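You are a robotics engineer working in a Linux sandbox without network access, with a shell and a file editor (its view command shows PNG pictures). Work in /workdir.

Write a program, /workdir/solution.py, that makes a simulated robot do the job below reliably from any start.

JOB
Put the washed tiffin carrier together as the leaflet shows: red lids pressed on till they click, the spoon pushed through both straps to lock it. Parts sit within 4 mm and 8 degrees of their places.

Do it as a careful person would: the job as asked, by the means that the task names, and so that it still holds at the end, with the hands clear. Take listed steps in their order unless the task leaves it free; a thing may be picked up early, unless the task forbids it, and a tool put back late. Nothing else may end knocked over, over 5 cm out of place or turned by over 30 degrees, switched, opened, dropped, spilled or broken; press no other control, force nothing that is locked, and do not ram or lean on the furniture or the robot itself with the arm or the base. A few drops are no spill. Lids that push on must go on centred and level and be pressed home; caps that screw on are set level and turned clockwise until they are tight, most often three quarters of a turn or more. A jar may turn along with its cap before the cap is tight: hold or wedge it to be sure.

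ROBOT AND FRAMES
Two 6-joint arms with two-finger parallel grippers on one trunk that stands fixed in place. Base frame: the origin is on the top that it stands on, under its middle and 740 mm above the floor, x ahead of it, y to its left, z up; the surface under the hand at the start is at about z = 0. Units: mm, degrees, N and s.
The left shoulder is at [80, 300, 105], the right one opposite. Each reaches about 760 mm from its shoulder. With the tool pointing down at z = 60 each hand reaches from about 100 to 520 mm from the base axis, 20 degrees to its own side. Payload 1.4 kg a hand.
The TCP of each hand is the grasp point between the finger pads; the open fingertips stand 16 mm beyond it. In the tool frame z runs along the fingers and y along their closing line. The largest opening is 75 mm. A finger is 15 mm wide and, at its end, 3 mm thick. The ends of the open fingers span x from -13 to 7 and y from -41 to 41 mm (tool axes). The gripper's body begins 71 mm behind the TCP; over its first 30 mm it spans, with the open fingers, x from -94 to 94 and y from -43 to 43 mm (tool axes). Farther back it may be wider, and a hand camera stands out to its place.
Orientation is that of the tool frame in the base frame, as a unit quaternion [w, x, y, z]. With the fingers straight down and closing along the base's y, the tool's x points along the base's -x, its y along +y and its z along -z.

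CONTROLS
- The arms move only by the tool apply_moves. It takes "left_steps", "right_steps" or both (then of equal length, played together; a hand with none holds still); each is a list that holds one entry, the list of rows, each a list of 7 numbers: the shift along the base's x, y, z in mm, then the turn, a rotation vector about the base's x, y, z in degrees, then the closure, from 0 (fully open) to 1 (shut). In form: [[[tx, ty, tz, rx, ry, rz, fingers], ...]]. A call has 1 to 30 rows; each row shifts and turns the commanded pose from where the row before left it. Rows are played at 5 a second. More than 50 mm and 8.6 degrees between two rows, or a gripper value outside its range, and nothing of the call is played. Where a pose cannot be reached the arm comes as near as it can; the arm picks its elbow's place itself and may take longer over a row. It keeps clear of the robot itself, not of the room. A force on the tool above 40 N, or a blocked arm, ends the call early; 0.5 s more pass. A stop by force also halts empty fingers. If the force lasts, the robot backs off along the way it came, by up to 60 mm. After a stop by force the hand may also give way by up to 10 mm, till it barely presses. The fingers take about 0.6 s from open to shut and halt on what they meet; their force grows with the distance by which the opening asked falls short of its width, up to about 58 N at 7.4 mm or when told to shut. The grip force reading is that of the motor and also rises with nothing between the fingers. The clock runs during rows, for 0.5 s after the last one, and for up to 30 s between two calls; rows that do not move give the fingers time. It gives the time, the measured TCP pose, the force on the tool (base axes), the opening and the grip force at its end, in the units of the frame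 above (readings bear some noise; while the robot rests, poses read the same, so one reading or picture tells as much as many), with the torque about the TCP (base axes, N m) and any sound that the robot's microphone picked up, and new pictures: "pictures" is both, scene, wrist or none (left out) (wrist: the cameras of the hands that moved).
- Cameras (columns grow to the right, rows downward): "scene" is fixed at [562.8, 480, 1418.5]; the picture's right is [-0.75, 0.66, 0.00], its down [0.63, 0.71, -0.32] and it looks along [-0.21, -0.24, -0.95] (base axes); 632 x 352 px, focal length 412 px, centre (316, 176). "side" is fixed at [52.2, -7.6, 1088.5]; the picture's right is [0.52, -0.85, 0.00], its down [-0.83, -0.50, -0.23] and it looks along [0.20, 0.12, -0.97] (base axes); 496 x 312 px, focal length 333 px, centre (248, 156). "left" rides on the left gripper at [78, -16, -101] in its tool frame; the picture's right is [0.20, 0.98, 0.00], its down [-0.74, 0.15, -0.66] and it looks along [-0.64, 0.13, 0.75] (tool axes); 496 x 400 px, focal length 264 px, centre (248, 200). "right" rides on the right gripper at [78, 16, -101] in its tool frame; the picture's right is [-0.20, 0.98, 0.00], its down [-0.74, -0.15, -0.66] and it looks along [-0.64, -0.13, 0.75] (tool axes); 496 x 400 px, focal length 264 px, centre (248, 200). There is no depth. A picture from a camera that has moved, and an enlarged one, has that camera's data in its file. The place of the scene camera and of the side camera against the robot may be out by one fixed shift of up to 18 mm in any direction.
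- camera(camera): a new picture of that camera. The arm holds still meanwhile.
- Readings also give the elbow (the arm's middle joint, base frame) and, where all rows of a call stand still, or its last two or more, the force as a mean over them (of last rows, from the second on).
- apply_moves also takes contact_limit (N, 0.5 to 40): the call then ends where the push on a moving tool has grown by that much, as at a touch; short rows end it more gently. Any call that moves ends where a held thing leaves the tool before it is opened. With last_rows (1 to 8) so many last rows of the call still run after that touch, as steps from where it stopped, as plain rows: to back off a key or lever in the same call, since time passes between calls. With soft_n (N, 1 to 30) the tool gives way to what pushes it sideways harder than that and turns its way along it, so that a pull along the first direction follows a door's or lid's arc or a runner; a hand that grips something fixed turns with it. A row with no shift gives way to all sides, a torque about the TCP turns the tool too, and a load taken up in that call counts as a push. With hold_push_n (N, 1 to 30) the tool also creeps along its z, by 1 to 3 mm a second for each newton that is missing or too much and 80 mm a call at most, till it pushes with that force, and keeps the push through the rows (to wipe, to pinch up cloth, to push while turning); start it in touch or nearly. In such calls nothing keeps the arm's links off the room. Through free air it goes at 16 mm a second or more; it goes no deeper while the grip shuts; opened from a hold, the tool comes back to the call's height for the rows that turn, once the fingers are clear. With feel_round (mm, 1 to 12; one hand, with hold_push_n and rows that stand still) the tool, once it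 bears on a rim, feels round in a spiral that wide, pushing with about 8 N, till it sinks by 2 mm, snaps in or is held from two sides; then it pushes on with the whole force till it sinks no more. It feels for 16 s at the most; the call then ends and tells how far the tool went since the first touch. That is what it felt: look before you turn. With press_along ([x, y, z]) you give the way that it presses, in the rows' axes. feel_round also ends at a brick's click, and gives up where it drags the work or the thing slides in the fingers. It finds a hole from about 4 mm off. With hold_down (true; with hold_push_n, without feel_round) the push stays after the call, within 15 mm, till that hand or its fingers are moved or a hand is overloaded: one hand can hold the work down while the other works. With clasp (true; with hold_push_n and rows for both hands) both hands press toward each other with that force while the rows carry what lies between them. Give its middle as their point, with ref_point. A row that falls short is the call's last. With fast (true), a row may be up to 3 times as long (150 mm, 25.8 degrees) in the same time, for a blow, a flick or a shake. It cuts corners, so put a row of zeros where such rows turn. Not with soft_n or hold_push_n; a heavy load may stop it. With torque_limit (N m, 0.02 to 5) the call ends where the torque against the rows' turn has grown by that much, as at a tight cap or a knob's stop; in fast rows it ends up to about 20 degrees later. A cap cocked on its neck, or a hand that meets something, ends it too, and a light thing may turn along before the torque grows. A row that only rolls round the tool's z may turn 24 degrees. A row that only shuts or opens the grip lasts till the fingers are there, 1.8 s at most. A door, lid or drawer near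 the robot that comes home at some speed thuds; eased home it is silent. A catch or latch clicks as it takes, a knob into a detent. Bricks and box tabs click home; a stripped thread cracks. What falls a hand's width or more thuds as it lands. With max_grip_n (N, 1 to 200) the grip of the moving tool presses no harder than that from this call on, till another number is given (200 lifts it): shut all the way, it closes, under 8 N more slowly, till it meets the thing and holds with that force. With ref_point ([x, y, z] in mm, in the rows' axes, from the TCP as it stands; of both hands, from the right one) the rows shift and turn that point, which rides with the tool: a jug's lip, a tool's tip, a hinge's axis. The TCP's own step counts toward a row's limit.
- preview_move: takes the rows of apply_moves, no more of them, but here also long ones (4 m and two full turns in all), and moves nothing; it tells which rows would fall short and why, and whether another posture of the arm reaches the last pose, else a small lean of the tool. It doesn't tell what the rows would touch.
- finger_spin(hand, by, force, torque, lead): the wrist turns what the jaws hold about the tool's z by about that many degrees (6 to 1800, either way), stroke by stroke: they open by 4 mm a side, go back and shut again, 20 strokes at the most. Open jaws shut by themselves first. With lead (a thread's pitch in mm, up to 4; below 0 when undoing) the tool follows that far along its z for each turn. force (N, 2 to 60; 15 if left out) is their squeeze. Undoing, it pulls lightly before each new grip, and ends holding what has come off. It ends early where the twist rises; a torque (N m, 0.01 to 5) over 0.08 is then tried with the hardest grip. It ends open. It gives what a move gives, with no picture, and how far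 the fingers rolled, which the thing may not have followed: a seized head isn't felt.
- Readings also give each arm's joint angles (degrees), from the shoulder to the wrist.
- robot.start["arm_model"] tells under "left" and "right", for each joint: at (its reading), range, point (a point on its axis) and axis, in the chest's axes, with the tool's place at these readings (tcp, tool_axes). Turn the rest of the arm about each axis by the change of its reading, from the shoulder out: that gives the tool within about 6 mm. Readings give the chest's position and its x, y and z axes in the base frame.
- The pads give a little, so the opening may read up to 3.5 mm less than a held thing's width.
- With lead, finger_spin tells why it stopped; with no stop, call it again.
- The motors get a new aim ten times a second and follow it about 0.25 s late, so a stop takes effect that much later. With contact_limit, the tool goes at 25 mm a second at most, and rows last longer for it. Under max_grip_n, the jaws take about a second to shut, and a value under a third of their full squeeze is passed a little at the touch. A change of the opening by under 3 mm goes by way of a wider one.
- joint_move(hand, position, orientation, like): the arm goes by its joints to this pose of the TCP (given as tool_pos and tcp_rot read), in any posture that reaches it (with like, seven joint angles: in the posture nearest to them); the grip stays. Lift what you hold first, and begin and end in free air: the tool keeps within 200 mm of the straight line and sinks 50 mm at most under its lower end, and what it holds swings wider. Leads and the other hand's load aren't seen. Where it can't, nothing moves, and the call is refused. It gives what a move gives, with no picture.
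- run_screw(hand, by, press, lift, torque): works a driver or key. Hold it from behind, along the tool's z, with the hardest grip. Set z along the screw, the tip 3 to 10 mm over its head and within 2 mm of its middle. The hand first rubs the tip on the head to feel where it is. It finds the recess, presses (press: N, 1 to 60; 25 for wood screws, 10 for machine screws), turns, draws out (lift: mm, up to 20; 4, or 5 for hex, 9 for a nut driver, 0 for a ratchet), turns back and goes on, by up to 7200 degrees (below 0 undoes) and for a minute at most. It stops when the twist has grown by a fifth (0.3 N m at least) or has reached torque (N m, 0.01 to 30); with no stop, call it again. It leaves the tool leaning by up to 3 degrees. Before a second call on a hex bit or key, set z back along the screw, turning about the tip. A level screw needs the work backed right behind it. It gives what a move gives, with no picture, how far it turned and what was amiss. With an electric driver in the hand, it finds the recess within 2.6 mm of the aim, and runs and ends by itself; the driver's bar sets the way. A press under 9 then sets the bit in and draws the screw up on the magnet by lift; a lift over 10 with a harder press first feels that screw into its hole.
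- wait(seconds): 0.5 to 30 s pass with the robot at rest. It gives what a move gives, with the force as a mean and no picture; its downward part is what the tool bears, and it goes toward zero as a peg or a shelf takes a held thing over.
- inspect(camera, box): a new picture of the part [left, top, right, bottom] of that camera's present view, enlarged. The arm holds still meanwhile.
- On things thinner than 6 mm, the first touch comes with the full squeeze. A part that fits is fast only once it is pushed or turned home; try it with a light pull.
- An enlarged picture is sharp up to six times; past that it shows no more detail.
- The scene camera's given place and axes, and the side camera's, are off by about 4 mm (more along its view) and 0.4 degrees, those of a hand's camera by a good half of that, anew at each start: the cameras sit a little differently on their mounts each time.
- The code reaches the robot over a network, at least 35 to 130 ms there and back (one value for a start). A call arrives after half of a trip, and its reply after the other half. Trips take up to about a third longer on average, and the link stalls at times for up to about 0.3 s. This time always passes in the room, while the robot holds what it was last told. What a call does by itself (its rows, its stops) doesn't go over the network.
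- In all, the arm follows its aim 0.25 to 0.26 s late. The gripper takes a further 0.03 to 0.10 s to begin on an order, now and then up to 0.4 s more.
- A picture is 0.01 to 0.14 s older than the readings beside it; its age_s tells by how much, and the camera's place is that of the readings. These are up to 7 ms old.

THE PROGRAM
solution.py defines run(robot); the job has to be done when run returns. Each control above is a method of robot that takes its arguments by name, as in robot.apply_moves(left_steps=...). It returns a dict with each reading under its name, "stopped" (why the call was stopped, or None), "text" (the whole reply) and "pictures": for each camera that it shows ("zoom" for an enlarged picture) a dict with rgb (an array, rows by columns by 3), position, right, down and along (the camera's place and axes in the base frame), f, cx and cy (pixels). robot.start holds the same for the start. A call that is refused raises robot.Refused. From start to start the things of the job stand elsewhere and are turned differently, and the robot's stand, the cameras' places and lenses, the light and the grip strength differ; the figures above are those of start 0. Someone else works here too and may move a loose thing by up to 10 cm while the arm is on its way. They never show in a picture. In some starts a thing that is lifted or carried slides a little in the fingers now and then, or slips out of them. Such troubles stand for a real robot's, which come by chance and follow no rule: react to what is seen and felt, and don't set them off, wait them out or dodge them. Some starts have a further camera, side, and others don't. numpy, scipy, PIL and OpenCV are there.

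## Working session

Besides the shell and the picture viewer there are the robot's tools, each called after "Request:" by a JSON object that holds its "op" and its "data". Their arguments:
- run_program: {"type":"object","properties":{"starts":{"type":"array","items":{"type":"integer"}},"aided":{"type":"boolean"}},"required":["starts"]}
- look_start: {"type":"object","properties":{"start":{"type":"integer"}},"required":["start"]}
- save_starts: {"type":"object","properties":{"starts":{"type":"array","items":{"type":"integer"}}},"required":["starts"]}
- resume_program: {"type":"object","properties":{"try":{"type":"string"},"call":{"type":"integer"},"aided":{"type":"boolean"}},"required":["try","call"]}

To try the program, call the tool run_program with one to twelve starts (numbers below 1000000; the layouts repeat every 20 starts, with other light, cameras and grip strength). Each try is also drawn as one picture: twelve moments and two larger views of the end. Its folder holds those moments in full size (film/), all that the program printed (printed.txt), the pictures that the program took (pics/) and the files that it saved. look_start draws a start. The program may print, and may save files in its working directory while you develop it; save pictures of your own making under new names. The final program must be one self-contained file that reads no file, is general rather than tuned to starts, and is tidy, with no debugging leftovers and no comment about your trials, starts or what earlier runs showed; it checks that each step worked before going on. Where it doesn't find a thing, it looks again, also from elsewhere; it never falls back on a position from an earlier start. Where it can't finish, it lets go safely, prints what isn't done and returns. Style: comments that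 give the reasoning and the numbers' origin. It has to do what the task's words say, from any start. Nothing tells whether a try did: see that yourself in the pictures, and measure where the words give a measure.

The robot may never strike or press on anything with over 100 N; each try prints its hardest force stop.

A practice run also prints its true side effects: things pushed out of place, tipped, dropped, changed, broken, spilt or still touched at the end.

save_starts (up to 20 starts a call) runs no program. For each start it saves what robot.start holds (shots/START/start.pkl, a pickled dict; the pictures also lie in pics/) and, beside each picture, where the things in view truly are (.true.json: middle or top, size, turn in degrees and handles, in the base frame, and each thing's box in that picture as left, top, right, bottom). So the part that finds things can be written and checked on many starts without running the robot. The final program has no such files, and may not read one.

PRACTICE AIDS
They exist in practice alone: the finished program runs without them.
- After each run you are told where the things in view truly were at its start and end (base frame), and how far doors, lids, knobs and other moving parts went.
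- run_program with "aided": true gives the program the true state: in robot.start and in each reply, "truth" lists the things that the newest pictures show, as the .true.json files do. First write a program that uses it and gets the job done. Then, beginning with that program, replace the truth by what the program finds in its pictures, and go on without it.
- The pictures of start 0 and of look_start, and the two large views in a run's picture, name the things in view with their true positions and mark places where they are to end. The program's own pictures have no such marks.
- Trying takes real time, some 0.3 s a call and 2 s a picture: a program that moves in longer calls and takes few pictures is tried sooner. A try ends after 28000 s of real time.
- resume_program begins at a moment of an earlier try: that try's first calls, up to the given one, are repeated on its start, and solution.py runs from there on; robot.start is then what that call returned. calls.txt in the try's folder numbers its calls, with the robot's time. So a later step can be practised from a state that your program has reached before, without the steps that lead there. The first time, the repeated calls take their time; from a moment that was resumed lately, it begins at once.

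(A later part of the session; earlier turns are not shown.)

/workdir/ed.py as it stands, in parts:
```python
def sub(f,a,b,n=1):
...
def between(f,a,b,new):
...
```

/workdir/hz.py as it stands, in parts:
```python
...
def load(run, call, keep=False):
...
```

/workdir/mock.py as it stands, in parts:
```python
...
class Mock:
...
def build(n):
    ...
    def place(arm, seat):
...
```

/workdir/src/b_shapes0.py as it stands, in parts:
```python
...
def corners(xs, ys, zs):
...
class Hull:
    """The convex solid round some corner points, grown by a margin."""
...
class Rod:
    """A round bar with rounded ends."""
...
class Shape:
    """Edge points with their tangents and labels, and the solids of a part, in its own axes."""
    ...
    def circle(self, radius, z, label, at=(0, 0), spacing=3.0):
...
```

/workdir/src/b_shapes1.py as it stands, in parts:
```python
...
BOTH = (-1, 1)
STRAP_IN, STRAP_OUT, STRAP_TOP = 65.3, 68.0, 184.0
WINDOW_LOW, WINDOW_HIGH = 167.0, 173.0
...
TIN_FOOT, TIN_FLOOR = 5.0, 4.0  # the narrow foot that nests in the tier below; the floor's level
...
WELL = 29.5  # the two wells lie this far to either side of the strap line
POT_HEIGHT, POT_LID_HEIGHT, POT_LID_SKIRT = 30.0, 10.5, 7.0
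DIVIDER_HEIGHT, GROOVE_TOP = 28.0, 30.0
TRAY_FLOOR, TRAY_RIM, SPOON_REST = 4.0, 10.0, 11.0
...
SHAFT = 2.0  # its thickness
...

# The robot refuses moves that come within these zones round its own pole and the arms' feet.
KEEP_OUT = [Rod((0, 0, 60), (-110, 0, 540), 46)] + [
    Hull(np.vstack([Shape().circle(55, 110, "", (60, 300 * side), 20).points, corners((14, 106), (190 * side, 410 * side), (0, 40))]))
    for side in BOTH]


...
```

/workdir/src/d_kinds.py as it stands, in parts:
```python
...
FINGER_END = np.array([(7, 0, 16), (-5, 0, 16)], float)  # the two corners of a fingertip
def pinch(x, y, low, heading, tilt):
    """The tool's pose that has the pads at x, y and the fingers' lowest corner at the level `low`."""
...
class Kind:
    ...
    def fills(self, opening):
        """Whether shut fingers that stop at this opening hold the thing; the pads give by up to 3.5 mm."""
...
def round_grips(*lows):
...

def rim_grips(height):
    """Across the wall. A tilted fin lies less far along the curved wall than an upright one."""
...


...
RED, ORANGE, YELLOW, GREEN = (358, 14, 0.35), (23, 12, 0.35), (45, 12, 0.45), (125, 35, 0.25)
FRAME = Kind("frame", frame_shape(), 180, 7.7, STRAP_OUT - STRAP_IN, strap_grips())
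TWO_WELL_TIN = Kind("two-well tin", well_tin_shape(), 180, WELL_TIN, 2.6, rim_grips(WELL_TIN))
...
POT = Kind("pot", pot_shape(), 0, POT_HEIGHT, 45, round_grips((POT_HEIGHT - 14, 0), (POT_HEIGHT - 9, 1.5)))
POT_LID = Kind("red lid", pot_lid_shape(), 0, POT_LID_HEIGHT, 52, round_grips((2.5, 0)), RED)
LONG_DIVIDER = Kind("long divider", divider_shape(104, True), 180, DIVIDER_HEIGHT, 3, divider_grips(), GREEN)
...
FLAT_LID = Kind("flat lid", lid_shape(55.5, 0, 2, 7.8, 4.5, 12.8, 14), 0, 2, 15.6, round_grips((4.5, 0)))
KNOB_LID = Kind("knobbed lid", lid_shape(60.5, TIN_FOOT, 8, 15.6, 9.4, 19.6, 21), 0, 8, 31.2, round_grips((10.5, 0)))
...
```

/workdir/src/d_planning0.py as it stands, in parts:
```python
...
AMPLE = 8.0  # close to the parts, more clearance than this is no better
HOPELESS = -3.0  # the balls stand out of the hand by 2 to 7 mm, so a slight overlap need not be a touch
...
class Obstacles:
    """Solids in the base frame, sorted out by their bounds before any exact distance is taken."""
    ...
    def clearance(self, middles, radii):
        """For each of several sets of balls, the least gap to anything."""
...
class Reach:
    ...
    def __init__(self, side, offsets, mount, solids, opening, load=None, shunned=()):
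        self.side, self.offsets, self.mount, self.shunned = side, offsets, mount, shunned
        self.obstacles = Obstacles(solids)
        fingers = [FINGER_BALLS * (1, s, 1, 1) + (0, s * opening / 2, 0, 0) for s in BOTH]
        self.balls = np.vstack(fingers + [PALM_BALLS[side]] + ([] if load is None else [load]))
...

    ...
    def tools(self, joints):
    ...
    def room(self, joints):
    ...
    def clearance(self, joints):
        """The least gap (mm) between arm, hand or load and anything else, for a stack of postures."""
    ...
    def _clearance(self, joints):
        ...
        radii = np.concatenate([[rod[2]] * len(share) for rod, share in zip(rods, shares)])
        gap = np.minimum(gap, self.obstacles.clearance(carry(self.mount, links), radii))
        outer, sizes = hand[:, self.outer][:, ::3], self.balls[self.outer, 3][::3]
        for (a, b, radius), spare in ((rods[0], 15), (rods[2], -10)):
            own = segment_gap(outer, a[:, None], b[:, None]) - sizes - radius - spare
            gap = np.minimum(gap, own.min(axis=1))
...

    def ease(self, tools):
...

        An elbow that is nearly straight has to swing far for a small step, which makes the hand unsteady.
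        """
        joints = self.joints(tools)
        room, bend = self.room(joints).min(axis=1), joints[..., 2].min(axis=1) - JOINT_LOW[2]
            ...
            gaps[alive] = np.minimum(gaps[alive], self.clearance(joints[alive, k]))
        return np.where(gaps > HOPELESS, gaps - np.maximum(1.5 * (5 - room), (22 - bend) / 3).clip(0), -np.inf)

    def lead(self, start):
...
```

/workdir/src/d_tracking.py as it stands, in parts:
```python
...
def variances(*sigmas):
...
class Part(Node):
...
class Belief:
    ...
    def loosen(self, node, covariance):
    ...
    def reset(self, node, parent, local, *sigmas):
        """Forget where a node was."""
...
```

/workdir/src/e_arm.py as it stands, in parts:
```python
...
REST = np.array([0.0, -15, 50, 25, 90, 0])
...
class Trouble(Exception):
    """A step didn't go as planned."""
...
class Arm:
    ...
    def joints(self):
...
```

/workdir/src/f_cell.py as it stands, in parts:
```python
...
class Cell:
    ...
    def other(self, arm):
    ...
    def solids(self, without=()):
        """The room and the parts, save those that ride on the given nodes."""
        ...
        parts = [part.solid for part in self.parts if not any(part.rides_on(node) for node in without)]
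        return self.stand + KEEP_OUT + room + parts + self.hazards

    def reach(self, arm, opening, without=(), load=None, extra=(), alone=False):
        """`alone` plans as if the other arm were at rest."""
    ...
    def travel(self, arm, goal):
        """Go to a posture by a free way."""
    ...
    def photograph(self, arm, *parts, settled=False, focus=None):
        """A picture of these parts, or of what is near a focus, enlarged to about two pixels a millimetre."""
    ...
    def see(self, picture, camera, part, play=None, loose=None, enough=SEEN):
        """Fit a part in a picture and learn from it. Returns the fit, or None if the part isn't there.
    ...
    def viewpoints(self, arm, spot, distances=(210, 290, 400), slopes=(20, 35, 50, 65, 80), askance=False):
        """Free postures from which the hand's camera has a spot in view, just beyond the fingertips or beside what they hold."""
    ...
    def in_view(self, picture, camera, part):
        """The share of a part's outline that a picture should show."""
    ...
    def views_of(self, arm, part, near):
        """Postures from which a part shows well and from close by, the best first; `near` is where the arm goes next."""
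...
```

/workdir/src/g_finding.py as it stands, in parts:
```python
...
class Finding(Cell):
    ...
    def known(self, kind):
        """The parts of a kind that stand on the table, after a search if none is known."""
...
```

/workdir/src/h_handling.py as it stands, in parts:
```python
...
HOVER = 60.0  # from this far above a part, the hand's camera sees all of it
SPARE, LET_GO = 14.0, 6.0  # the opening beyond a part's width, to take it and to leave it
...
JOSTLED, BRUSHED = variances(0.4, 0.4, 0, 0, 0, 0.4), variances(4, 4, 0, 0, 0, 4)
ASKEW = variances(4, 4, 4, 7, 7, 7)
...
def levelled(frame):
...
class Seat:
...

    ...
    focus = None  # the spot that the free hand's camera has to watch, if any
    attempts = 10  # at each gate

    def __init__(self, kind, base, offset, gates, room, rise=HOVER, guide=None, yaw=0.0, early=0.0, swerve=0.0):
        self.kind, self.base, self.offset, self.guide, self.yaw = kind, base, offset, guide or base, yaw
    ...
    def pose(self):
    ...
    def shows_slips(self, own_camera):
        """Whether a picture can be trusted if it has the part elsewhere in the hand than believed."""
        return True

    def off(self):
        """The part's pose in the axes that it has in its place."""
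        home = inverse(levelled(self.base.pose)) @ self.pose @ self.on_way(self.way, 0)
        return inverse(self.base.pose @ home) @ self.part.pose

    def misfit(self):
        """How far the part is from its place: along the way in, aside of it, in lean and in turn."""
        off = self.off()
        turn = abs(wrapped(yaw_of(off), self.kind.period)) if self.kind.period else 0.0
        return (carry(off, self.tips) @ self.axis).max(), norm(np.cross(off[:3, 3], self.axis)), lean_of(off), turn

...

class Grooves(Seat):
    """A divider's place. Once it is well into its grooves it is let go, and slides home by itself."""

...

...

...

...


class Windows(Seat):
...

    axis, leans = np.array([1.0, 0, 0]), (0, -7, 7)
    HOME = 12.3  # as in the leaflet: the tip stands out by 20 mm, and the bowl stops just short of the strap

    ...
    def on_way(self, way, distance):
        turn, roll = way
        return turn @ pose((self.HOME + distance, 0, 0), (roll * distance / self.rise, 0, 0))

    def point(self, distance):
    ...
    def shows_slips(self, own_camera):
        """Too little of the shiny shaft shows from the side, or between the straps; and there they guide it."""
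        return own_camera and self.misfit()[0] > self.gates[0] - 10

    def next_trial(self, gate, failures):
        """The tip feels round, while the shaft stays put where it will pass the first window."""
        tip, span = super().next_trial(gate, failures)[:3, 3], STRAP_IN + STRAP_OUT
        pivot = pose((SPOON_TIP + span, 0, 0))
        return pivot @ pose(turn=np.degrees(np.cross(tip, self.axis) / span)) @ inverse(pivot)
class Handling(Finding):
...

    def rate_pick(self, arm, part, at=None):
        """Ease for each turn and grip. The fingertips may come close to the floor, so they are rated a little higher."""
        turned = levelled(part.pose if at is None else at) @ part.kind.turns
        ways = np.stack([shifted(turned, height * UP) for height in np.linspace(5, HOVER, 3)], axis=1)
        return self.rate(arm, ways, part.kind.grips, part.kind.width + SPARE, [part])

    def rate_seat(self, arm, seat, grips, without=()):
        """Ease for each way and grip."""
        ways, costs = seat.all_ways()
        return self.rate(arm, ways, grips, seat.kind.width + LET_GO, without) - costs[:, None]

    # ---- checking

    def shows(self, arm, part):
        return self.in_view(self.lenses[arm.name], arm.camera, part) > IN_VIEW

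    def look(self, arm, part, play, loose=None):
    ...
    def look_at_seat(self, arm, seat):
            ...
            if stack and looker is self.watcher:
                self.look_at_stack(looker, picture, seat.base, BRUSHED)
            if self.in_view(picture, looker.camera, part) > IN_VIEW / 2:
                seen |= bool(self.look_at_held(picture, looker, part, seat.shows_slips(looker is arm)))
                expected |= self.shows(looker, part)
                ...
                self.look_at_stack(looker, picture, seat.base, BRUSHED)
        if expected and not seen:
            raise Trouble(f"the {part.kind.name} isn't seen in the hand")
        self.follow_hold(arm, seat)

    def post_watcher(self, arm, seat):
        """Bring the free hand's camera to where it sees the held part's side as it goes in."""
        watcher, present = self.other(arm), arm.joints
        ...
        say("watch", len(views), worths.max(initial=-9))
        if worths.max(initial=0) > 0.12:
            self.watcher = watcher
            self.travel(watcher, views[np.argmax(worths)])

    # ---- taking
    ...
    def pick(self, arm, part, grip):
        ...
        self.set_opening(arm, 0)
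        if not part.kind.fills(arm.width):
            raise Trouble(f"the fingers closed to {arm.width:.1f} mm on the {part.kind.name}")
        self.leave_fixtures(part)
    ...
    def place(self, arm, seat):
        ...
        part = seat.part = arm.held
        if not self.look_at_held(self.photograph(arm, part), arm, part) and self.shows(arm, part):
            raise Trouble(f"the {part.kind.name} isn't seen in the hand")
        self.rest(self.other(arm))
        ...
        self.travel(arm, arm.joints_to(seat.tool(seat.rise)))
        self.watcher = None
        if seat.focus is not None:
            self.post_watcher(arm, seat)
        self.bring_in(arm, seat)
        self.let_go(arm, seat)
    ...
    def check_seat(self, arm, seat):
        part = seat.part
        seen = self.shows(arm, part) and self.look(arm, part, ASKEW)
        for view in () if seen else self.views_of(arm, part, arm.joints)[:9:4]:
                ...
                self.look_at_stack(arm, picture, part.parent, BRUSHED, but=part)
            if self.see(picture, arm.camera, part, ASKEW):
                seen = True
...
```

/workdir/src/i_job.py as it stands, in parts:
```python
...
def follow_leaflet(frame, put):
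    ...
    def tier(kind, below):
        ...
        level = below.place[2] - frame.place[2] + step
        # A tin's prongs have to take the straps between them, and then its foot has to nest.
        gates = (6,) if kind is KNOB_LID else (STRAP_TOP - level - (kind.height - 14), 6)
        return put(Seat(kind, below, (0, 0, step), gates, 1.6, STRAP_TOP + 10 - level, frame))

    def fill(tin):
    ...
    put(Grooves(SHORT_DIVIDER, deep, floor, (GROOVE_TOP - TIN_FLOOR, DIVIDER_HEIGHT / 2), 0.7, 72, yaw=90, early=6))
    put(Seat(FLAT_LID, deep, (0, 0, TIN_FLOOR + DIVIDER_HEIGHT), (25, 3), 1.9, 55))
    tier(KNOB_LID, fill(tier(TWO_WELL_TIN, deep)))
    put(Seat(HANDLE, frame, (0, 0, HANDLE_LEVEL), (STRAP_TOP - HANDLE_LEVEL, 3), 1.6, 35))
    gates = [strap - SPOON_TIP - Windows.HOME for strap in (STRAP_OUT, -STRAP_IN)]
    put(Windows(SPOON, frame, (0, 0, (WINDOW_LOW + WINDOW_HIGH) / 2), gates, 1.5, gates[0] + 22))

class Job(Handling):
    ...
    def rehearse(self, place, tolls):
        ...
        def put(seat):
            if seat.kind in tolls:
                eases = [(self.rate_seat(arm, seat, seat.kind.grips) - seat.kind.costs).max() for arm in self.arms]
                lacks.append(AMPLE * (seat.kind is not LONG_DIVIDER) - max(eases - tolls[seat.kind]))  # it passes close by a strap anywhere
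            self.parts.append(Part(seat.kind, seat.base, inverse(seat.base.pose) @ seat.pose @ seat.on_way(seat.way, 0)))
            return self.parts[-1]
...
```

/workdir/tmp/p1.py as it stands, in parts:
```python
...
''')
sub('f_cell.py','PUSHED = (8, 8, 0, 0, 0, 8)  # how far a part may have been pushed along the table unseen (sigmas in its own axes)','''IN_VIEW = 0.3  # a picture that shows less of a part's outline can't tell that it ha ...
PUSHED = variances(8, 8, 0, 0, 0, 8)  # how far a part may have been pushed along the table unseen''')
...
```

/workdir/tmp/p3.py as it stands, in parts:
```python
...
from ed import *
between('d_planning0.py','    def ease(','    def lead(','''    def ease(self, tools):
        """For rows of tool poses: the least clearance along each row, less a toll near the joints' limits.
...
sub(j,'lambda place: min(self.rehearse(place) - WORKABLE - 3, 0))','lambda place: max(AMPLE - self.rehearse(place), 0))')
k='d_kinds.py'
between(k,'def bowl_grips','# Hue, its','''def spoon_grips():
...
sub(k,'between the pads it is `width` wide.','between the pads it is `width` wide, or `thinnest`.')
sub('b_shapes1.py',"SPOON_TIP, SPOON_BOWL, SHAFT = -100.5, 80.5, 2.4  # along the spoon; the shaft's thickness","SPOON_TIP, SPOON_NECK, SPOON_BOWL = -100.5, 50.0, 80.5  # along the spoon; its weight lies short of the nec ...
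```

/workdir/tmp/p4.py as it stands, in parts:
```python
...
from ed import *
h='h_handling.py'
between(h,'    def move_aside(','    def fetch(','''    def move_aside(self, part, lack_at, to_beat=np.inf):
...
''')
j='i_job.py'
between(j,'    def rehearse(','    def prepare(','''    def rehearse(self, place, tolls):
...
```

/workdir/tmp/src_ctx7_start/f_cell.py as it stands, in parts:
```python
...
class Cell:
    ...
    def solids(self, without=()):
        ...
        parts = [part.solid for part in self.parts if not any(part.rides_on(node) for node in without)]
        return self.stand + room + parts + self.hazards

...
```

```bash
cd /workdir; cp -r src tmp/src_ctx13_start; cat > tmp/edit1.py <<'E'
from ed import *
# --- keep-out by the readings
sub('b_shapes1.py', '''# The robot refuses moves that come within these zones round its own pole and the arms' feet.
KEEP_OUT = [Rod((0, 0, 60), (-110, 0, 540), 46)] + [
    Hull(np.vstack([Shape().circle(55, 110, "", (60, 300 * side), 20).points, corners((14, 106), (190 * side, 410 * side), (0, 40))]))
    for side in BOTH]
''', '''# The robot refuses moves that, by its readings, come within these zones round its pole and the arms' feet.
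KEEP_OUT = [Rod((0, 0, 60), (-110, 0, 540), 46)] + [
    Hull(np.vstack([Shape().circle(55, 110, "", (60, 300 * side), 20).points,
                    corners((12, 108), (188 * side, 412 * side), (0, 60))])) for side in BOTH]
''')
sub('f_cell.py', 'return self.stand + KEEP_OUT + room + parts + self.hazards', 'return self.stand + room + parts + self.hazards')
sub('d_planning0.py', '''        self.obstacles = Obstacles(solids)
''', '''        self.obstacles, self.keep_out = Obstacles(solids), Obstacles(KEEP_OUT)
''')
sub('d_planning0.py', '''        gap = np.minimum(gap, self.obstacles.clearance(carry(self.mount, links), radii))
''', '''        gap = np.minimum(gap, self.obstacles.clearance(carry(self.mount, links), radii))
        as_read = np.concatenate([carry(tool_pose(self.side, joints), self.balls[::2, :3]), links], axis=1)
        gap = np.minimum(gap, self.keep_out.clearance(as_read, np.append(self.balls[::2, 3], radii)))
''')
sub('d_planning0.py', '''        An elbow that is nearly straight has to swing far for a small step, which makes the hand unsteady.
        """''', '''        An elbow that is nearly straight has to swing far for a small step, which makes the hand unsteady.
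        Where the hand has met something before, it had better come from quite another side.
        """''')
sub('d_planning0.py', '''        return np.where(gaps > HOPELESS, gaps - np.maximum(1.5 * (5 - room), (22 - bend) / 3).clip(0), -np.inf)
''', '''        tolls = np.maximum(1.5 * (5 - room), (22 - bend) / 3).clip(0)
        for posture in self.shunned:
            steps = inverse(self.tools(posture)) @ tools[:, 0]
            tolls += AMPLE * (norm(steps[:, :3, 3]) < 70) * np.exp(-(norm(rotation_vector(steps)) / 35) ** 2)
        return np.where(gaps > HOPELESS, gaps - tolls, -np.inf)
''')
# --- picks
sub('d_kinds.py', 'round_grips((2.5, 0)), RED)', 'lid_grips(), RED)')
sub('d_kinds.py', '''def rim_grips(height):''', '''def lid_grips():
    """In a tray's corner there is room for the fingers only above its rim, which leaves them the lid's top edge."""
    return round_grips((2.5, 0)) + [(pinch(0, 0, TRAY_RIM - TRAY_FLOOR + 1, 0, tilt), 5) for tilt in (-8, 0, 8)]


def rim_grips(height):''')
between('h_handling.py', '    def rate_pick(self', '    def rate_seat(self', '''    def rate_pick(self, arm, part, at=None):
        """Ease for each turn and grip.

        The fingertips may come close to the floor, so they are rated a little higher. But as they
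        shut they mustn't catch anything else, such as a tray's rim or a tin's wall.
        """
        kind = part.kind
        turned = levelled(part.pose if at is None else at) @ kind.turns
        ways = np.stack([shifted(turned, height * UP) for height in np.linspace(5, HOVER, 3)], axis=1)
        swept = [corner + (0, side * y, 0) for corner in FINGER_END for side in BOTH
                 for y in np.arange(kind.thinnest / 2, (kind.width + SPARE) / 2 + 4, 2)]
        swept = carry((turned[:, None] @ kind.grips).reshape(-1, 4, 4), swept)
        caught = Obstacles(self.solids([part])).clearance(swept, np.zeros(swept.shape[1])) < 0.8
        return self.rate(arm, ways, kind.grips, kind.width + SPARE, [part]) - 10 * caught.reshape(len(turned), -1)

''')
sub('h_handling.py', '''        if not part.kind.fills(arm.width):
            raise Trouble''', '''        # The pads give, so a thick part reads narrower than it is, unless something else is pinched with it.
        if not part.kind.fills(arm.width) or arm.width > max(part.kind.width, 6.5):
            arm.shunned.append(arm.joints)
            raise Trouble''')
# --- seats
sub('h_handling.py', '''    attempts = 10  # at each gate
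''', '''    attempts = 10  # at each gate
    play = ASKEW  # how far off its place the part is looked for, once it is let go
''')
sub('h_handling.py', '''        """Whether a picture can be trusted if it has the part elsewhere in the hand than believed."""
        return True
''', '''        """Whether a picture can be trusted if it has the part elsewhere in the hand than believed.

        Down in its tin, a pot's rim is easily taken for the tin's.
        """
        return self.kind is not POT or self.misfit()[0] > 30

    def left_to_watcher(self):
        """The doubt about the held part that only the free hand's camera can remove."""
        return np.zeros((6, 6))

    def is_snagged(self):
        return False
''')
sub('h_handling.py', '''class Grooves(Seat):''', '''class Tier(Seat):
    """The place of a tin or of the top lid, which comes down between the straps with 5 mm to either side."""

    def tool(self, distance, aside=np.eye(4)):
        """It keeps to their middle at first, since the tier below may sit 3 mm off that."""
        middle = (self.guide.place - self.pose[:3, 3]) * (1, 1, 0)
        return shifted(super().tool(distance, aside), middle * np.interp(distance, (10, 25), (0, 1)))

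    def is_snagged(self):
        """On a strap's top it tips in the fingers, and a prong on the wrong side of a strap holds it aside."""
        along, aside, lean, turn = self.misfit()
        return along < self.rise - 6 and max(lean, turn, aside * (along < 10)) > 5


class Grooves(Seat):''')
sub('h_handling.py', '''    axis, leans = np.array([1.0, 0, 0]), (0, -7, 7)
''', '''    axis, leans, play = np.array([1.0, 0, 0]), (0, -7, 7), None
''')
sub('h_handling.py', '''        turn, roll = way
        return turn @ pose((self.HOME + distance, 0, 0), (roll * distance / self.rise, 0, 0))
''', '''        """It goes through the middle of the windows, and in the end lies on their sills."""
        turn, roll = way
        lift = (WINDOW_HIGH - WINDOW_LOW - SHAFT) / 2 * (distance > 0)
        return turn @ pose((self.HOME + distance, 0, lift), (roll * distance / self.rise, 0, 0))
''')
sub('h_handling.py', '''        return own_camera and self.misfit()[0] > self.gates[0] - 10
''', '''        return own_camera and self.misfit()[0] > self.gates[0] - 10

    def left_to_watcher(self):
        """The holding hand's camera looks along the spoon. How far in it is shows once the watcher sees the bowl."""
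        return variances(2 * (14 < self.misfit()[0] < 85), 0, 0, 0, 0, 0)
''')
sub('h_handling.py', '''                self.look_at_stack(looker, picture, seat.base, BRUSHED)
            if self.in_view(''', '''                self.look_at_stack(looker, picture, seat.base, BRUSHED)
                self.belief.loosen(part, seat.left_to_watcher())
            if self.in_view(''')
sub('h_handling.py', '''        if expected and not seen:
            raise Trouble(f"the {part.kind.name} isn't seen in the hand")
        self.follow_hold''', '''        if stack and expected and not seen:  # onto the table it can also be set by feel
            raise Trouble(f"the {part.kind.name} isn't seen in the hand")
        if seat.is_snagged():
            raise Trouble(f"the {part.kind.name} has caught on a strap")
        self.follow_hold''')
sub('h_handling.py', '''        if not self.look_at_held(self.photograph(arm, part), arm, part) and self.shows(arm, part):
''', '''        seen = self.look_at_held(self.photograph(arm, part), arm, part)
        if not seen and self.shows(arm, part) and seat.base is not self.room:
''')
sub('h_handling.py', '''    def post_watcher(self, arm, seat):
        """Bring the free hand's camera to where it sees the held part's side as it goes in."""''', '''    def watch_post(self, arm, seat):
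        """The posture from which the free hand's camera best sees the held part's side as it goes in, if there is one."""''')
sub('h_handling.py', '''        if worths.max(initial=0) > 0.12:
            self.watcher = watcher
            self.travel(watcher, views[np.argmax(worths)])
''', '''        return views[np.argmax(worths)] if worths.max(initial=0) > 0.12 else None
''')
sub('h_handling.py', '''        self.watcher = None
        if seat.focus is not None:
            self.post_watcher(arm, seat)
''', '''        post, self.watcher = None if seat.focus is None else self.watch_post(arm, seat), None
        if post is not None:
            self.watcher = self.other(arm)
            self.travel(self.watcher, post)
''')
sub('h_handling.py', 'self.look(arm, part, ASKEW)', 'self.look(arm, part, seat.play)')
sub('h_handling.py', 'self.see(picture, arm.camera, part, ASKEW)', 'self.see(picture, arm.camera, part, seat.play)')
sub('i_job.py', '''        # A tin's prongs have to take the straps between them, and then its foot has to nest.
        gates = (6,) if kind is KNOB_LID else (STRAP_TOP - level - (kind.height - 14), 6)
        return put(Seat(kind, below, (0, 0, step), gates, 1.6, STRAP_TOP + 10 - level, frame))
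''', '''        # Its body has to go between the straps, a tin's prongs have to take them between them, and its foot has to nest.
        passes = (TIN_FOOT,) if kind is KNOB_LID else (TIN_FOOT, kind.height - 14)
        gates = [STRAP_TOP - level - height for height in passes] + [6]
        return put(Tier(kind, below, (0, 0, step), gates, 1.6, STRAP_TOP + 10 - level, frame))
''')
sub('i_job.py', '''    put(Seat(FLAT_LID, deep, (0, 0, TIN_FLOOR + DIVIDER_HEIGHT), (25, 3), 1.9, 55))
''', '''    put(Seat(FLAT_LID, deep, (0, 0, TIN_FLOOR + DIVIDER_HEIGHT), (25, 3), 1.9, 115))  # from above the straps
''')
sub('i_job.py', '(0, 0, (WINDOW_LOW + WINDOW_HIGH) / 2), gates, 1.5, gates[0] + 22))', '(0, 0, WINDOW_LOW + SHAFT / 2), gates, 1.5, gates[0] + 22, early=0.01))')
between('i_job.py', '''                eases = [(self.rate_seat(arm, seat''', '''            self.parts.append(Part(seat.kind''', '''                eases = np.array([self.rate_seat(arm, seat, seat.kind.grips) - seat.kind.costs - toll
                                  for arm, toll in zip(self.arms, tolls[seat.kind])])
                lacks.append(AMPLE * (seat.kind is not LONG_DIVIDER) - eases.max())  # it passes close by a strap anywhere
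                if seat.focus is not None and max(lacks) < AMPLE:
                    hand, seat.choice, grip = np.unravel_index(np.argmax(eases), eases.shape)
                    seat.hold = inverse(seat.kind.grips[grip])
                    seat.part = Part(seat.kind, self.arms[hand].tool, seat.hold)
                    lacks.append(AMPLE * (self.watch_post(self.arms[hand], seat) is None))
''')
E
python3 tmp/edit1.py && cat ed.py && grep -n "def loosen" -A10 src/d_tracking.py; (time V=1 python3 mock.py 0) 2>&1 | cut -c1-150 | grep -v -E "PICK|PLACE|after|PUT" | tail -70
```

```text
def sub(f,a,b,n=1):
    f='/workdir/src/'+f; s=open(f).read(); assert s.count(a)>=1,(f,a); open(f,'w').write(s.replace(a,b) if n==0 else s.replace(a,b,n))
def between(f,a,b,new):
    f='/workdir/src/'+f; s=open(f).read(); i=s.index(a); j=s.index(b,i+1) if b else len(s); open(f,'w').write(s[:i]+new+s[j:])
110:    def loosen(self, node, covariance):
111-        self.covariance[node.slot, node.slot] += covariance
112-
113-    def sway(self, node):
114-        """The step of a node's pose in the base frame for each error of the state."""
115-        if node is None:
116-            return np.zeros((6, len(self.covariance)))
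117-        result = passed_down(node.local) @ self.sway(node.parent)
118-        if node.slot:
119-            result[:, node.slot] += node.own_sway()
120-        return result
      way 3 0 11.0
      way 3 0 11.0
   watch 48 0.4
      enter 26.0 0 False [22.09  0.1   0.11  0.08] [-0.1   0.   22.04 -0.09 -0.07 -0.08]
      enter 14.0 0 False [10.08  0.11  0.12  0.08] [-0.11  0.01 10.02 -0.1  -0.08 -0.08]
   fetch flat lid left lack 0.0 seat [4.19 0.64] [468. -25.   4.] tilt 30.0 [ 0.47 -4.48 21.86]
      way 1 0 5.8
      way 1 0 5.8
      enter 3 0 True [-0.04  0.11  0.25  0.  ] [ 0.11 -0.04 -0.04  0.05  0.24 -0.12]
   fetch two-well tin left lack 0.0 seat [12.  10.4] [290. 330.   4.] tilt 28.0 [  8.07 -58.3   48.41]
      way 0 0 11.3
      way 0 0 11.3
      enter 6 0 True [-0.06  0.66  0.42  0.21] [-0.32 -0.58 -0.06 -0.15  0.39  0.21]
   fetch pot left lack 3.6 seat [0.56 -inf] [ 295. -219.    4.] tilt 30.0 [-4.11 -1.83 33.36]
   move pot right 0.0 [190. 100.   0.] 0.0 0
      way 0 0 12.0
   fetch pot left lack 0.0 seat [0.56 -inf] [190. 100.   0.] tilt 20.0 [-3.08  0.   38.43]
      way 8 0 2.9
      way 8 0 2.9
      enter 3 0 True [-0.04  0.07  0.26  0.  ] [ 0.04  0.06 -0.04  0.24 -0.09 -0.05]
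   fetch pot left lack inf seat [3.32 -inf] [ 374. -381.    0.] tilt 20.0 [ 3.08  0.   32.75]
   move pot right 0.0 [190. 100.   0.] 0.0 0
      way 0 0 12.0
   fetch pot left lack 0.0 seat [3.32 -inf] [190. 100.   0.] tilt 38.0 [-5.54  0.   32.92]
      way 7 0 4.0
      way 7 0 4.0
      enter 3 0 True [-0.08  0.02  0.14  0.  ] [-0.02 -0.01 -0.08 -0.04  0.13  0.06]
   fetch red lid left lack 3.7 seat [ 1.07 -3.85] [368.  15.   4.] tilt 10.0 [-1.05 -1.16 19.47]
   move red lid left 0.0 [350. -40.   4.] 0.0 0
      way 28 0 2.6
     reply {'heard': 'snap'}
     reply {'heard': 'snap'}
   fetch red lid left lack 0.0 seat [ 1.07 -3.85] [350. -40.   4.] tilt 20.0 [-2.81  1.25 19.93]
      way 10 0 2.6
      way 10 0 2.6
     reply {'heard': 'snap'}
     reply {'heard': 'snap'}
     reply {'heard': 'snap'}
     reply {'heard': 'snap'}
   fetch red lid left lack inf seat [3.25 -inf] [ 655. -144.    0.] tilt 20.0 [ 3.08  0.   19.25]
   move red lid right 0.0 [350. -40.   4.] 0.0 0
      way 2 0 4.3
     reply {'heard': 'snap'}
     reply {'heard': 'snap'}
     reply {'heard': 'snap'}
   fetch red lid left lack 0.0 seat [3.25 -inf] [350. -40.   4.] tilt 38.0 [-2.77  4.8  19.42]
      way 12 0 4.0
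      way 12 0 4.0
     reply {'heard': 'snap'}
     reply {'heard': 'snap'}
     reply {'heard': 'snap'}
   fetch knobbed lid left lack 0.0 seat [11.8  10.76] [450. 490.   4.] tilt 20.0 [-2.49 -1.81 27.93]
      way 0 0 12.0
      way 0 0 12.0
      enter 6 0 True [-0.04  0.22  0.28  0.  ] [-0.08 -0.2  -0.04 -0.14 -0.25 -0.18]
   fetch handle right lack 0.0 seat [9.88 9.72] [ 340. -287.    4.] tilt 52.0 [-19.09   0.    52.37]
      way 1 0 12.0
      way 1 0 12.0
      enter 3 0 True [-0.01  0.04  0.4   0.07] [-0.03 -0.03 -0.01 -0.34  0.22 -0.07]
   fetch spoon right lack 0.2 seat [-4.17 10.32] [235. -90.  14.] tilt 42.0 [88.52 -0.   10.07]
      way 0 0 10.7
      way 0 0 10.7
   watch 47 1.3
      enter 156.2 0 False [151.59   1.06   0.14   0.01] [151.59   0.09   1.06  -0.12  -0.07   0.01]
      enter 22.9 0 False [18.64  1.97  0.16  0.02] [18.64  0.12  1.96 -0.16 -0.02 -0.02]
0 DONE calls 941 pics 220 robot s 1187 cpu 47

real	0m43.249s
user	0m48.258s
sys	0m0.090s
```

```bash
cd /workdir; sed -i 's/early=0.01/early=0.1/' src/i_job.py
cat > tmp/chk.py <<'E'
from hz import *
import hz
class Stop(Exception): pass
def trial(run, call, kind, mk):
    cell = load(run, call); print(run, call)
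    def pick(arm, part, grip): print('   -> pick', arm.name, part.place, 'tilt', 180-lean_of(grip), 'yaw', yaw_of(part.pose@grip), grip[:3,3]); raise Stop
    cell.pick = pick
    try: mk(cell)
    except Stop: pass
def lid(cell):
    tin = max((p for p in cell.parts if p.kind is TWO_WELL_TIN and p.parent), key=lambda p: p.place[2])
    pots = [p for p in cell.parts if p.kind is POT and p.parent is tin and not any(q.parent is p for q in cell.parts)]
    pot = pots[0]; side = np.sign(pot.local[1,3])
    cell.fetch(Seat(POT_LID, pot, (0, 0, POT_HEIGHT - POT_LID_SKIRT), (8,), 1.2, guide=tin, swerve=-2.5 * side), [min(cell.known(POT_LID), key=lambda p: p.place[1])])
trial('027_start47', 821, POT_LID, lid)
trial('027_start59', 759, POT_LID, lid)
def pot(cell):
    tin = max((p for p in cell.parts if p.kind is TWO_WELL_TIN and p.parent), key=lambda p: p.place[2])
    p = min(cell.known(POT), key=lambda p: p.place[0]); print(cell.rate_picks(p).max(axis=(1,2)))
    cell.fetch(Seat(POT, tin, (0, WELL, TIN_FLOOR), (3,), 2.2, 65), [p])
trial('027_start50', 162, POT, pot)
E
python3 tmp/chk.py; (python3 mock.py 1 2 3 4 5 6 7 8 9 10 > tmp/m1.txt 2>&1 & python3 mock.py 11 12 13 14 15 16 17 18 19 > tmp/m2.txt 2>&1; wait); grep -v -E "watch|move (pot|red|long|short)" tmp/m1.txt tmp/m2.txt | cut -c1-150
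```

```text
027_start47 821
fetch red lid right lack 1.4433906282941007 seat [-0.73 -0.18] [ 187.72 -441.5     4.  ] tilt 30.0 [ 3.01  3.34 19.86]
   -> pick right [ 187.72 -441.5     4.  ] tilt 30.0 yaw 48.00011630654216 [ 3.01  3.34 19.86]
027_start59 759
fetch red lid right lack 7.0918000486694135 seat [-0.84 -0.02] [ 449.44 -442.52    4.  ] tilt 30.0 [-4.5   0.   19.86]
move red lid right 0.0 [150.  60.   0.] 0.0 0
   -> pick right [ 449.44 -442.52    4.  ] tilt 8.000000000000114 yaw -179.99914892079627 [-1.25  0.   23.82]
027_start50 162
[ 0.08 12.  ]
fetch pot left lack 8.267916186981402 seat [ 2.7  -4.24] [  62.23 -159.66    0.  ] tilt 20.00000000000003 [ 0.32  3.06 38.43]
move pot right 0.0 [190. 100.   0.] 0.0 0
   -> pick right [  62.23 -159.66    0.  ] tilt 9.999999999999972 yaw -119.99944646865438 [ 0.78  1.35 32.63]
tmp/m1.txt:   move flat lid right 0.0 [130. 100.   0.] 0.0 0
tmp/m1.txt:1 DONE calls 937 pics 220 robot s 1201 cpu 50
tmp/m1.txt:2 DONE calls 872 pics 211 robot s 1094 cpu 47
tmp/m1.txt:   move frame left 1.6 [250. 160.   0.] 60.0 26
tmp/m1.txt:   TROUBLE the two-well tin sits badly in the hand
tmp/m1.txt:   TROUBLE the two-well tin sits badly in the hand
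tmp/m1.txt:   TROUBLE the frame isn't where it was
tmp/m1.txt:   REFIND frame
tmp/m1.txt:   TROUBLE the frame isn't where it was
tmp/m1.txt:   REFIND frame
tmp/m1.txt:   TROUBLE the frame isn't where it was
tmp/m1.txt:   REFIND frame
tmp/m1.txt:   TROUBLE the frame isn't where it was
tmp/m1.txt:   REFIND frame
tmp/m1.txt:   TROUBLE the frame isn't where it was
tmp/m1.txt:   REFIND frame
tmp/m1.txt:   TROUBLE the frame isn't where it was
tmp/m1.txt:   REFIND frame
tmp/m1.txt:   TROUBLE the frame isn't where it was
tmp/m1.txt:   REFIND frame
tmp/m1.txt:   TROUBLE the frame isn't where it was
tmp/m1.txt:3 FAILED the frame isn't where it was calls 710 pics 160 robot s 870 cpu 88
tmp/m1.txt:   move spoon right 0.0 [ 212.14 -131.3    11.  ] 130.0 0
tmp/m1.txt:4 DONE calls 809 pics 198 robot s 1045 cpu 47
tmp/m1.txt:   move frame left 0.3 [290. 140.   0.] 90.0 3
tmp/m1.txt:5 DONE calls 937 pics 222 robot s 1198 cpu 62
tmp/m1.txt:   move handle right 0.0 [370. -60.   4.] 0.0 0
tmp/m1.txt:6 DONE calls 909 pics 214 robot s 1141 cpu 48
tmp/m1.txt:   move spoon right 0.0 [ 212.14 -131.3    11.  ] 130.0 0
tmp/m1.txt:7 DONE calls 804 pics 197 robot s 1047 cpu 48
tmp/m1.txt:   move handle right 0.0 [390. -60.   4.] 0.0 0
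tmp/m1.txt:8 DONE calls 957 pics 221 robot s 1193 cpu 45
tmp/m1.txt:   move spoon right 0.0 [ 212.14 -131.3    11.  ] 130.0 0
tmp/m1.txt:9 DONE calls 787 pics 192 robot s 1033 cpu 46
tmp/m1.txt:10 DONE calls 871 pics 208 robot s 1100 cpu 43
tmp/m2.txt:11 DONE calls 825 pics 204 robot s 1043 cpu 48
tmp/m2.txt:   move handle right 0.0 [390. -40.   4.] 0.0 0
tmp/m2.txt:   move spoon right 0.0 [292.14  21.7   11.  ] 130.0 1
tmp/m2.txt:12 DONE calls 924 pics 220 robot s 1197 cpu 48
tmp/m2.txt:13 DONE calls 899 pics 215 robot s 1148 cpu 47
tmp/m2.txt:14 DONE calls 925 pics 220 robot s 1202 cpu 47
tmp/m2.txt:15 DONE calls 896 pics 214 robot s 1143 cpu 49
tmp/m2.txt:   move spoon right 0.0 [ 212.14 -131.3    11.  ] 130.0 0
tmp/m2.txt:16 DONE calls 819 pics 198 robot s 1094 cpu 55
tmp/m2.txt:   move spoon right 0.0 [ 212.14 -131.3    11.  ] 130.0 0
tmp/m2.txt:17 DONE calls 786 pics 192 robot s 1033 cpu 49
tmp/m2.txt:18 DONE calls 839 pics 204 robot s 1063 cpu 42
tmp/m2.txt:   move spoon right 0.0 [ 212.14 -131.3    11.  ] 130.0 0
tmp/m2.txt:19 DONE calls 782 pics 192 robot s 1025 cpu 46
```

```bash
cd /workdir; V=1 python3 mock.py 3 2>&1 | cut -c1-170 | grep -v -E "PICK|PLACE|after|PUT|snap|  way|enter" | head -90
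```

```text
   watch 20 0.5
   watch 2 -0.1
   rehearse [229. 152.   0.] 3 [ 0.    3.19 -3.2   0.26  0.   -1.5   8.   -4.   -3.8  -2.74  5.15]
   watch 16 0.4
   watch 2 -0.2
   rehearse [210. 140.   0.] 0 [ 0.    3.19 -3.2   0.26  0.   -1.64  8.   -4.   -3.8  -1.54  2.43]
   watch 12 0.4
   watch 2 0.1
   rehearse [210. 140.   0.] 30 [ 0.    2.8  -2.4   1.24  0.   -1.23  8.   -3.78 -3.8  -3.24  0.28]
   watch 2 0.1
   rehearse [210. 140.   0.] 60 [ 0.    2.8   3.15 -0.13  8.   -1.14 -3.78 -3.8  -3.56 -1.9 ]
   watch 25 0.2
   watch 15 0.4
   watch 4 1.1
   rehearse [210. 140.   0.] 90 [ 0.    2.8  -2.3   0.26  0.   -1.14  0.   -4.   -3.8  -3.24 -2.4   0.  ]
   watch 26 0.4
   watch 2 0.1
   rehearse [210. 140.   0.] 120 [ 0.   -3.2  -3.38  0.26  0.   -1.64  8.   -4.   -3.8  -3.38 -0.95]
   watch 22 0.4
   watch 2 0.1
   rehearse [210. 140.   0.] 150 [ 0.   -3.2  -3.38  0.26  0.   -1.64  8.   -4.   -3.8  -3.38  9.42]
   watch 17 0.4
   watch 2 -0.2
   rehearse [230. 140.   0.] 0 [ 0.    1.29 -3.38  0.26  0.   -1.64  8.   -4.   -3.8  -2.74  7.97]
   watch 10 0.2
   watch 2 0.1
   rehearse [230. 140.   0.] 30 [ 0.   -0.82 -2.4   0.26  0.   -1.23  8.   -4.   -3.8  -3.24  0.28]
   watch 23 0.4
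   watch 26 0.4
   watch 3 1.3
   rehearse [230. 140.   0.] 60 [ 0.    3.26  1.46  0.26  0.   -1.14  0.   -3.78 -3.8  -3.24 -1.9   0.  ]
   watch 23 0.2
   watch 16 0.4
   watch 6 1.1
   rehearse [230. 140.   0.] 90 [ 0.    2.8  -2.82  0.26  0.   -1.14  0.   -4.   -3.8  -3.24 -2.4   0.  ]
   watch 25 0.4
   watch 2 0.1
   rehearse [230. 140.   0.] 120 [ 0.   -3.2  -3.38  0.26  0.   -1.54  8.   -4.   -3.8  -3.38  2.8 ]
   watch 22 0.4
   watch 2 0.1
   rehearse [230. 140.   0.] 150 [ 0.   -3.2  -3.38  0.26  0.   -1.64  8.   -4.   -3.8  -3.38  9.74]
   watch 25 0.4
   watch 3 -0.1
   rehearse [230. 160.   0.] 0 [ 0.    2.66 -3.38  0.26  0.   -1.23  8.   -4.   -3.8  -2.74  7.97]
   watch 12 0.2
   watch 30 0.5
   watch 31 1.3
   rehearse [230. 160.   0.] 30 [ 0.    2.8  -2.4   0.26  0.   -1.14  0.   -4.   -3.8  -2.92  0.28  0.  ]
   watch 2 0.1
   rehearse [230. 160.   0.] 60 [ 0.    3.6   3.6   1.76  8.   -1.14 -3.78 -3.8  -3.24 -1.9 ]
   watch 26 0.2
   watch 20 0.4
   watch 4 0.3
   rehearse [230. 160.   0.] 90 [ 0.    3.6  -2.3   0.26  0.   -1.14  0.   -4.   -3.8  -3.24 -2.4   0.  ]
   watch 28 0.4
   watch 2 0.1
   rehearse [230. 160.   0.] 120 [ 0.   -3.2  -3.38  0.26  0.   -1.23  8.   -4.   -3.8  -3.38  2.81]
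   watch 25 0.4
   watch 2 0.1
   rehearse [230. 160.   0.] 150 [ 0.   -3.2  -3.38  0.26  0.   -1.23  8.   -4.   -3.8  -3.38  9.74]
   watch 21 0.4
   watch 1 -0.2
   rehearse [210. 160.   0.] 0 [ 0.    3.6  -0.98  0.26  0.   -1.64  8.   -4.   -3.8  -1.54  1.68]
   watch 13 0.4
   watch 30 0.4
   watch 29 1.3
   rehearse [210. 160.   0.] 30 [ 0.    2.8   1.46  1.17  0.   -1.13  0.   -3.78 -3.8  -2.92  0.28  0.  ]
   watch 1 0.1
   rehearse [210. 160.   0.] 60 [ 0.    3.6   3.6   1.76  8.   -1.14 -3.78 -3.8  -3.24 -1.9 ]
   watch 28 0.2
   watch 19 0.4
   watch 1 -0.1
   rehearse [210. 160.   0.] 90 [ 0.    3.34 -2.3   0.26  0.   -1.14  0.   -4.   -3.8  -3.24 -2.4   8.  ]
   watch 29 0.4
   watch 1 0.1
   rehearse [210. 160.   0.] 120 [ 0.   -3.2  -3.38  0.26  0.   -1.23  8.   -4.   -3.8  -3.38 -0.93]
   watch 27 0.4
   watch 1 0.1
   rehearse [210. 160.   0.] 150 [ 0.   -3.2  -3.38  0.26  0.   -1.64  8.   -4.   -3.8  -3.38  7.97]
   watch 30 0.4
   watch 3 -0.1
   rehearse [250. 160.   0.] 0 [ 0.   -2.4  -3.38  0.26  0.   -1.23  8.   -4.   -3.8  -3.06  9.74]
   watch 18 0.2
   watch 36 0.5
   watch 37 1.3
   rehearse [250. 160.   0.] 30 [ 0.    3.6  -3.2   0.26  0.   -1.14  0.   -4.   -3.8  -2.92  0.95  0.  ]
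   watch 28 0.4
   watch 34 0.4
   watch 1 0.4
   rehearse [250. 160.   0.] 60 [ 0.   -2.4  -2.4   1.61  0.   -1.14  0.   -3.78 -3.8  -3.24 -1.9   0.  ]
```

```bash
cd /workdir; V=1 python3 mock.py 3 2>&1 | cut -c1-170 | grep -v -E "snap|enter|watch|rehearse" > tmp/m3.txt; grep -n "TROUBLE" tmp/m3.txt | head -3; sed -n 1,16p tmp/m3.txt; grep -B12 -A22 -m1 TROUBLE tmp/m3.txt
```

```text
83:   TROUBLE the two-well tin sits badly in the hand
85:   TROUBLE the two-well tin sits badly in the hand
119:   TROUBLE the frame isn't where it was
   move frame left 1.6 [250. 160.   0.] 60.0 26
   PICK left frame
   PLACE left frame
      way 0 0 12.0
      after True [0. 0. 0. 0.]
   PUT two-well tin cpu 55 MB 123
   fetch two-well tin left lack 0.0 seat [10.4 10.4] [290. 490.   4.] tilt 44.0 [ 29.45 -51.16  47.37]
   PICK left two-well tin
   PLACE left two-well tin
      way 1 0 12.0
      way 1 0 12.0
      after True [0. 0. 0. 0.]
   PUT pot cpu 56 MB 123
   fetch pot left lack 0.0 seat [ 2.59 -0.33] [ 57. -89.   0.] tilt 0.0 [ 0.  0. 32.]
   PICK left pot
   PLACE left pot
      after True [0. 0. 0. 0.]
   PUT flat lid cpu 76 MB 133
   fetch flat lid left lack 0.0 seat [ 4.19 -1.77] [468. -25.   4.] tilt 30.0 [-4.11 -1.83 21.86]
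   PICK left flat lid
   PLACE left flat lid
      way 4 0 5.9
      way 4 0 5.9
      after True [0. 0. 0. 0.]
   PUT two-well tin cpu 78 MB 133
   fetch two-well tin left lack 0.0 seat [11.78 10.4 ] [290. 330.   4.] tilt 28.0 [40.8  42.42 48.41]
   PICK left two-well tin
   PLACE left two-well tin
   TROUBLE the two-well tin sits badly in the hand
   PLACE left two-well tin
   TROUBLE the two-well tin sits badly in the hand
   PLACE left two-well tin
      way 0 0 12.0
      after True [0. 0. 0. 0.]
   fetch two-well tin left lack 0.0 seat [11.78 10.4 ] [390. -40.   4.] tilt 28.0 [-40.8   42.42  48.41]
   PICK left two-well tin
   PLACE left two-well tin
      way 0 0 12.0
      way 0 0 12.0
      after True [0. 0. 0. 0.]
   PUT pot cpu 80 MB 133
   fetch pot right lack 10.3 seat [ 3.32 -6.99] [ 586. -272.    0.] tilt 38.0 [-5.54  0.   37.92]
   move pot right 0.0 [350.   0.   4.] 0.0 0
   PICK right pot
   PLACE right pot
      way 0 0 12.0
      after True [0. 0. 0. 0.]
   fetch pot left lack 0.0 seat [ 3.32 -6.99] [350.   0.   4.] tilt 38.0 [-5.54  0.   32.92]
   PICK left pot
   PLACE left pot
      way 23 0 3.9
```

```bash
cd /workdir; sed -n 110,122p tmp/m3.txt; cat > tmp/d3.py <<'E'
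import sys; sys.argv=['x']
from mock import *
import hz
hz.save_state=lambda c:None; hz.say=lambda *a: None
cell,m=build(3)
fr=[p for p in cell.parts if p.kind is FRAME][0]
cell.site_frame=lambda: (cell.belief.reset(fr,None,upright(250,160,0,60),*[.01]*6),fr)[1]
cw=cell.choose_way; lo=cell.look_over
def choose_way(arm,seat):
    try: return cw(arm,seat)
    except Trouble:
        ways,_=seat.all_ways(); r=cell.reach(arm,seat.kind.width+LET_GO,alone=True)
        g=inverse(seat.part.local); k=np.argmin([norm(step_between(g,t@x)) for t in seat.kind.turns for x in seat.kind.grips]); g0=[t@x for t in seat.kind.turns for x in seat.kind.grips][k]
        print('hold dev',step_between(g0,g))
        for gg in (g0,g):
          for w in ways:
            q=r.joints(w@gg); print(q.round(1), r.room(q).round(1), r.clearance(q).round(1))
        raise
def look_over(arm,top,near):
    try: return lo(arm,top,near)
    except Lost:
        print('lost',top.kind.name,top.place,[len(cell.views_of(a,top,p)) for a,p in ((arm,near),(cell.other(arm),REST))],[len(cell.viewpoints(a,top.place+(0,0,5))) for a in cell.arms], arm.held.kind.name); sys.exit()
cell.choose_way=choose_way; cell.look_over=look_over
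cell.assemble(cell.prepare())
E
python3 tmp/d3.py 2>&1 | head -50
```

```text
   move pot right 0.0 [350.   0.   4.] 0.0 0
   PICK right pot
   PLACE right pot
      way 0 0 12.0
      after True [0. 0. 0. 0.]
   fetch pot left lack 0.0 seat [ 0.56 -4.29] [350.   0.   4.] tilt 20.0 [-3.08  0.   38.43]
   PICK left pot
   PLACE left pot
      way 23 0 3.0
   TROUBLE the frame isn't where it was
   REFIND frame
   PLACE left pot
      way 23 0 3.0
hold dev [-0.22  0.02 -0.7  -0.17  0.    0.05]
[[ 34.1 -29.4 121.9  67.2 109.8  42.5]
 [ 34.1 -28.1 115.7  72.1 109.8  42.5]
 [ 34.1 -26.5 109.2  77.  109.8  42.5]
 [ 34.1 -24.4 102.3  81.9 109.8  42.5]
 [ 34.1 -21.9  94.8  86.9 109.8  42.5]] [20.8 15.9 11.   6.1  1.1] [11.8 19.3 26.3 30.  30. ]
[[  37.6   13.5   85.   100.5   69.1 -133.9]
 [  37.6   14.3   78.6  106.1   69.1 -133.9]
 [  37.6   15.7   71.2  112.1   69.1 -133.9]
 [  37.6   17.9   62.5  118.6   69.1 -133.9]
 [  37.6   21.4   51.6  126.    69.1 -133.9]] [-15.9 -18.1 -24.1 -30.6 -38. ] [11.8 19.3 26.3 30.  30. ]
[[ 34.3 -29.2 121.7  67.5 110.   42.7]
 [ 34.3 -28.  115.5  72.4 110.   42.7]
 [ 34.3 -26.3 108.9  77.3 110.   42.7]
 [ 34.3 -24.2 102.   82.2 110.   42.7]
 [ 34.3 -21.7  94.5  87.2 110.   42.7]] [20.5 15.6 10.7  5.8  0.8] [12.2 19.6 26.6 30.  30. ]
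[[  37.5   13.4   85.   100.5   69.  -134. ]
 [  37.5   14.2   78.5  106.2   69.  -134. ]
 [  37.5   15.7   71.1  112.2   69.  -134. ]
 [  37.5   17.9   62.3  118.7   69.  -134. ]
 [  37.5   21.4   51.4  126.1   69.  -134. ]] [-16.  -18.2 -24.2 -30.7 -38.1] [12.2 19.6 26.6 30.  30. ]
hold dev [-0.22  0.02 -0.7  -0.17  0.    0.05]
[[ 34.1 -29.4 121.9  67.2 109.8  42.5]
 [ 34.1 -28.1 115.7  72.1 109.8  42.5]
 [ 34.1 -26.5 109.2  77.  109.8  42.5]
 [ 34.1 -24.4 102.3  81.9 109.8  42.5]
 [ 34.1 -21.9  94.8  86.9 109.8  42.5]] [20.8 15.9 11.   6.1  1.1] [11.8 19.3 26.3 30.  30. ]
[[  37.6   13.5   85.   100.5   69.1 -133.9]
 [  37.6   14.3   78.6  106.1   69.1 -133.9]
 [  37.6   15.7   71.2  112.1   69.1 -133.9]
 [  37.6   17.9   62.5  118.6   69.1 -133.9]
 [  37.6   21.4   51.6  126.    69.1 -133.9]] [-15.9 -18.1 -24.1 -30.6 -38. ] [11.8 19.3 26.3 30.  30. ]
[[ 34.3 -29.2 121.7  67.5 110.   42.7]
 [ 34.3 -28.  115.5  72.4 110.   42.7]
 [ 34.3 -26.3 108.9  77.3 110.   42.7]
 [ 34.3 -24.2 102.   82.2 110.   42.7]
 [ 34.3 -21.7  94.5  87.2 110.   42.7]] [20.5 15.6 10.7  5.8  0.8] [12.2 19.6 26.6 30.  30. ]
[[  37.5   13.4   85.   100.5   69.  -134. ]
 [  37.5   14.2   78.5  106.2   69.  -134. ]
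 [  37.5   15.7   71.1  112.2   69.  -134. ]
 [  37.5   17.9   62.3  118.7   69.  -134. ]
 [  37.5   21.4   51.4  126.1   69.  -134. ]] [-16.  -18.2 -24.2 -30.7 -38.1] [12.2 19.6 26.6 30.  30. ]
lost two-well tin [250.  160.   98.7] [0, 0] [1, 1] pot
```

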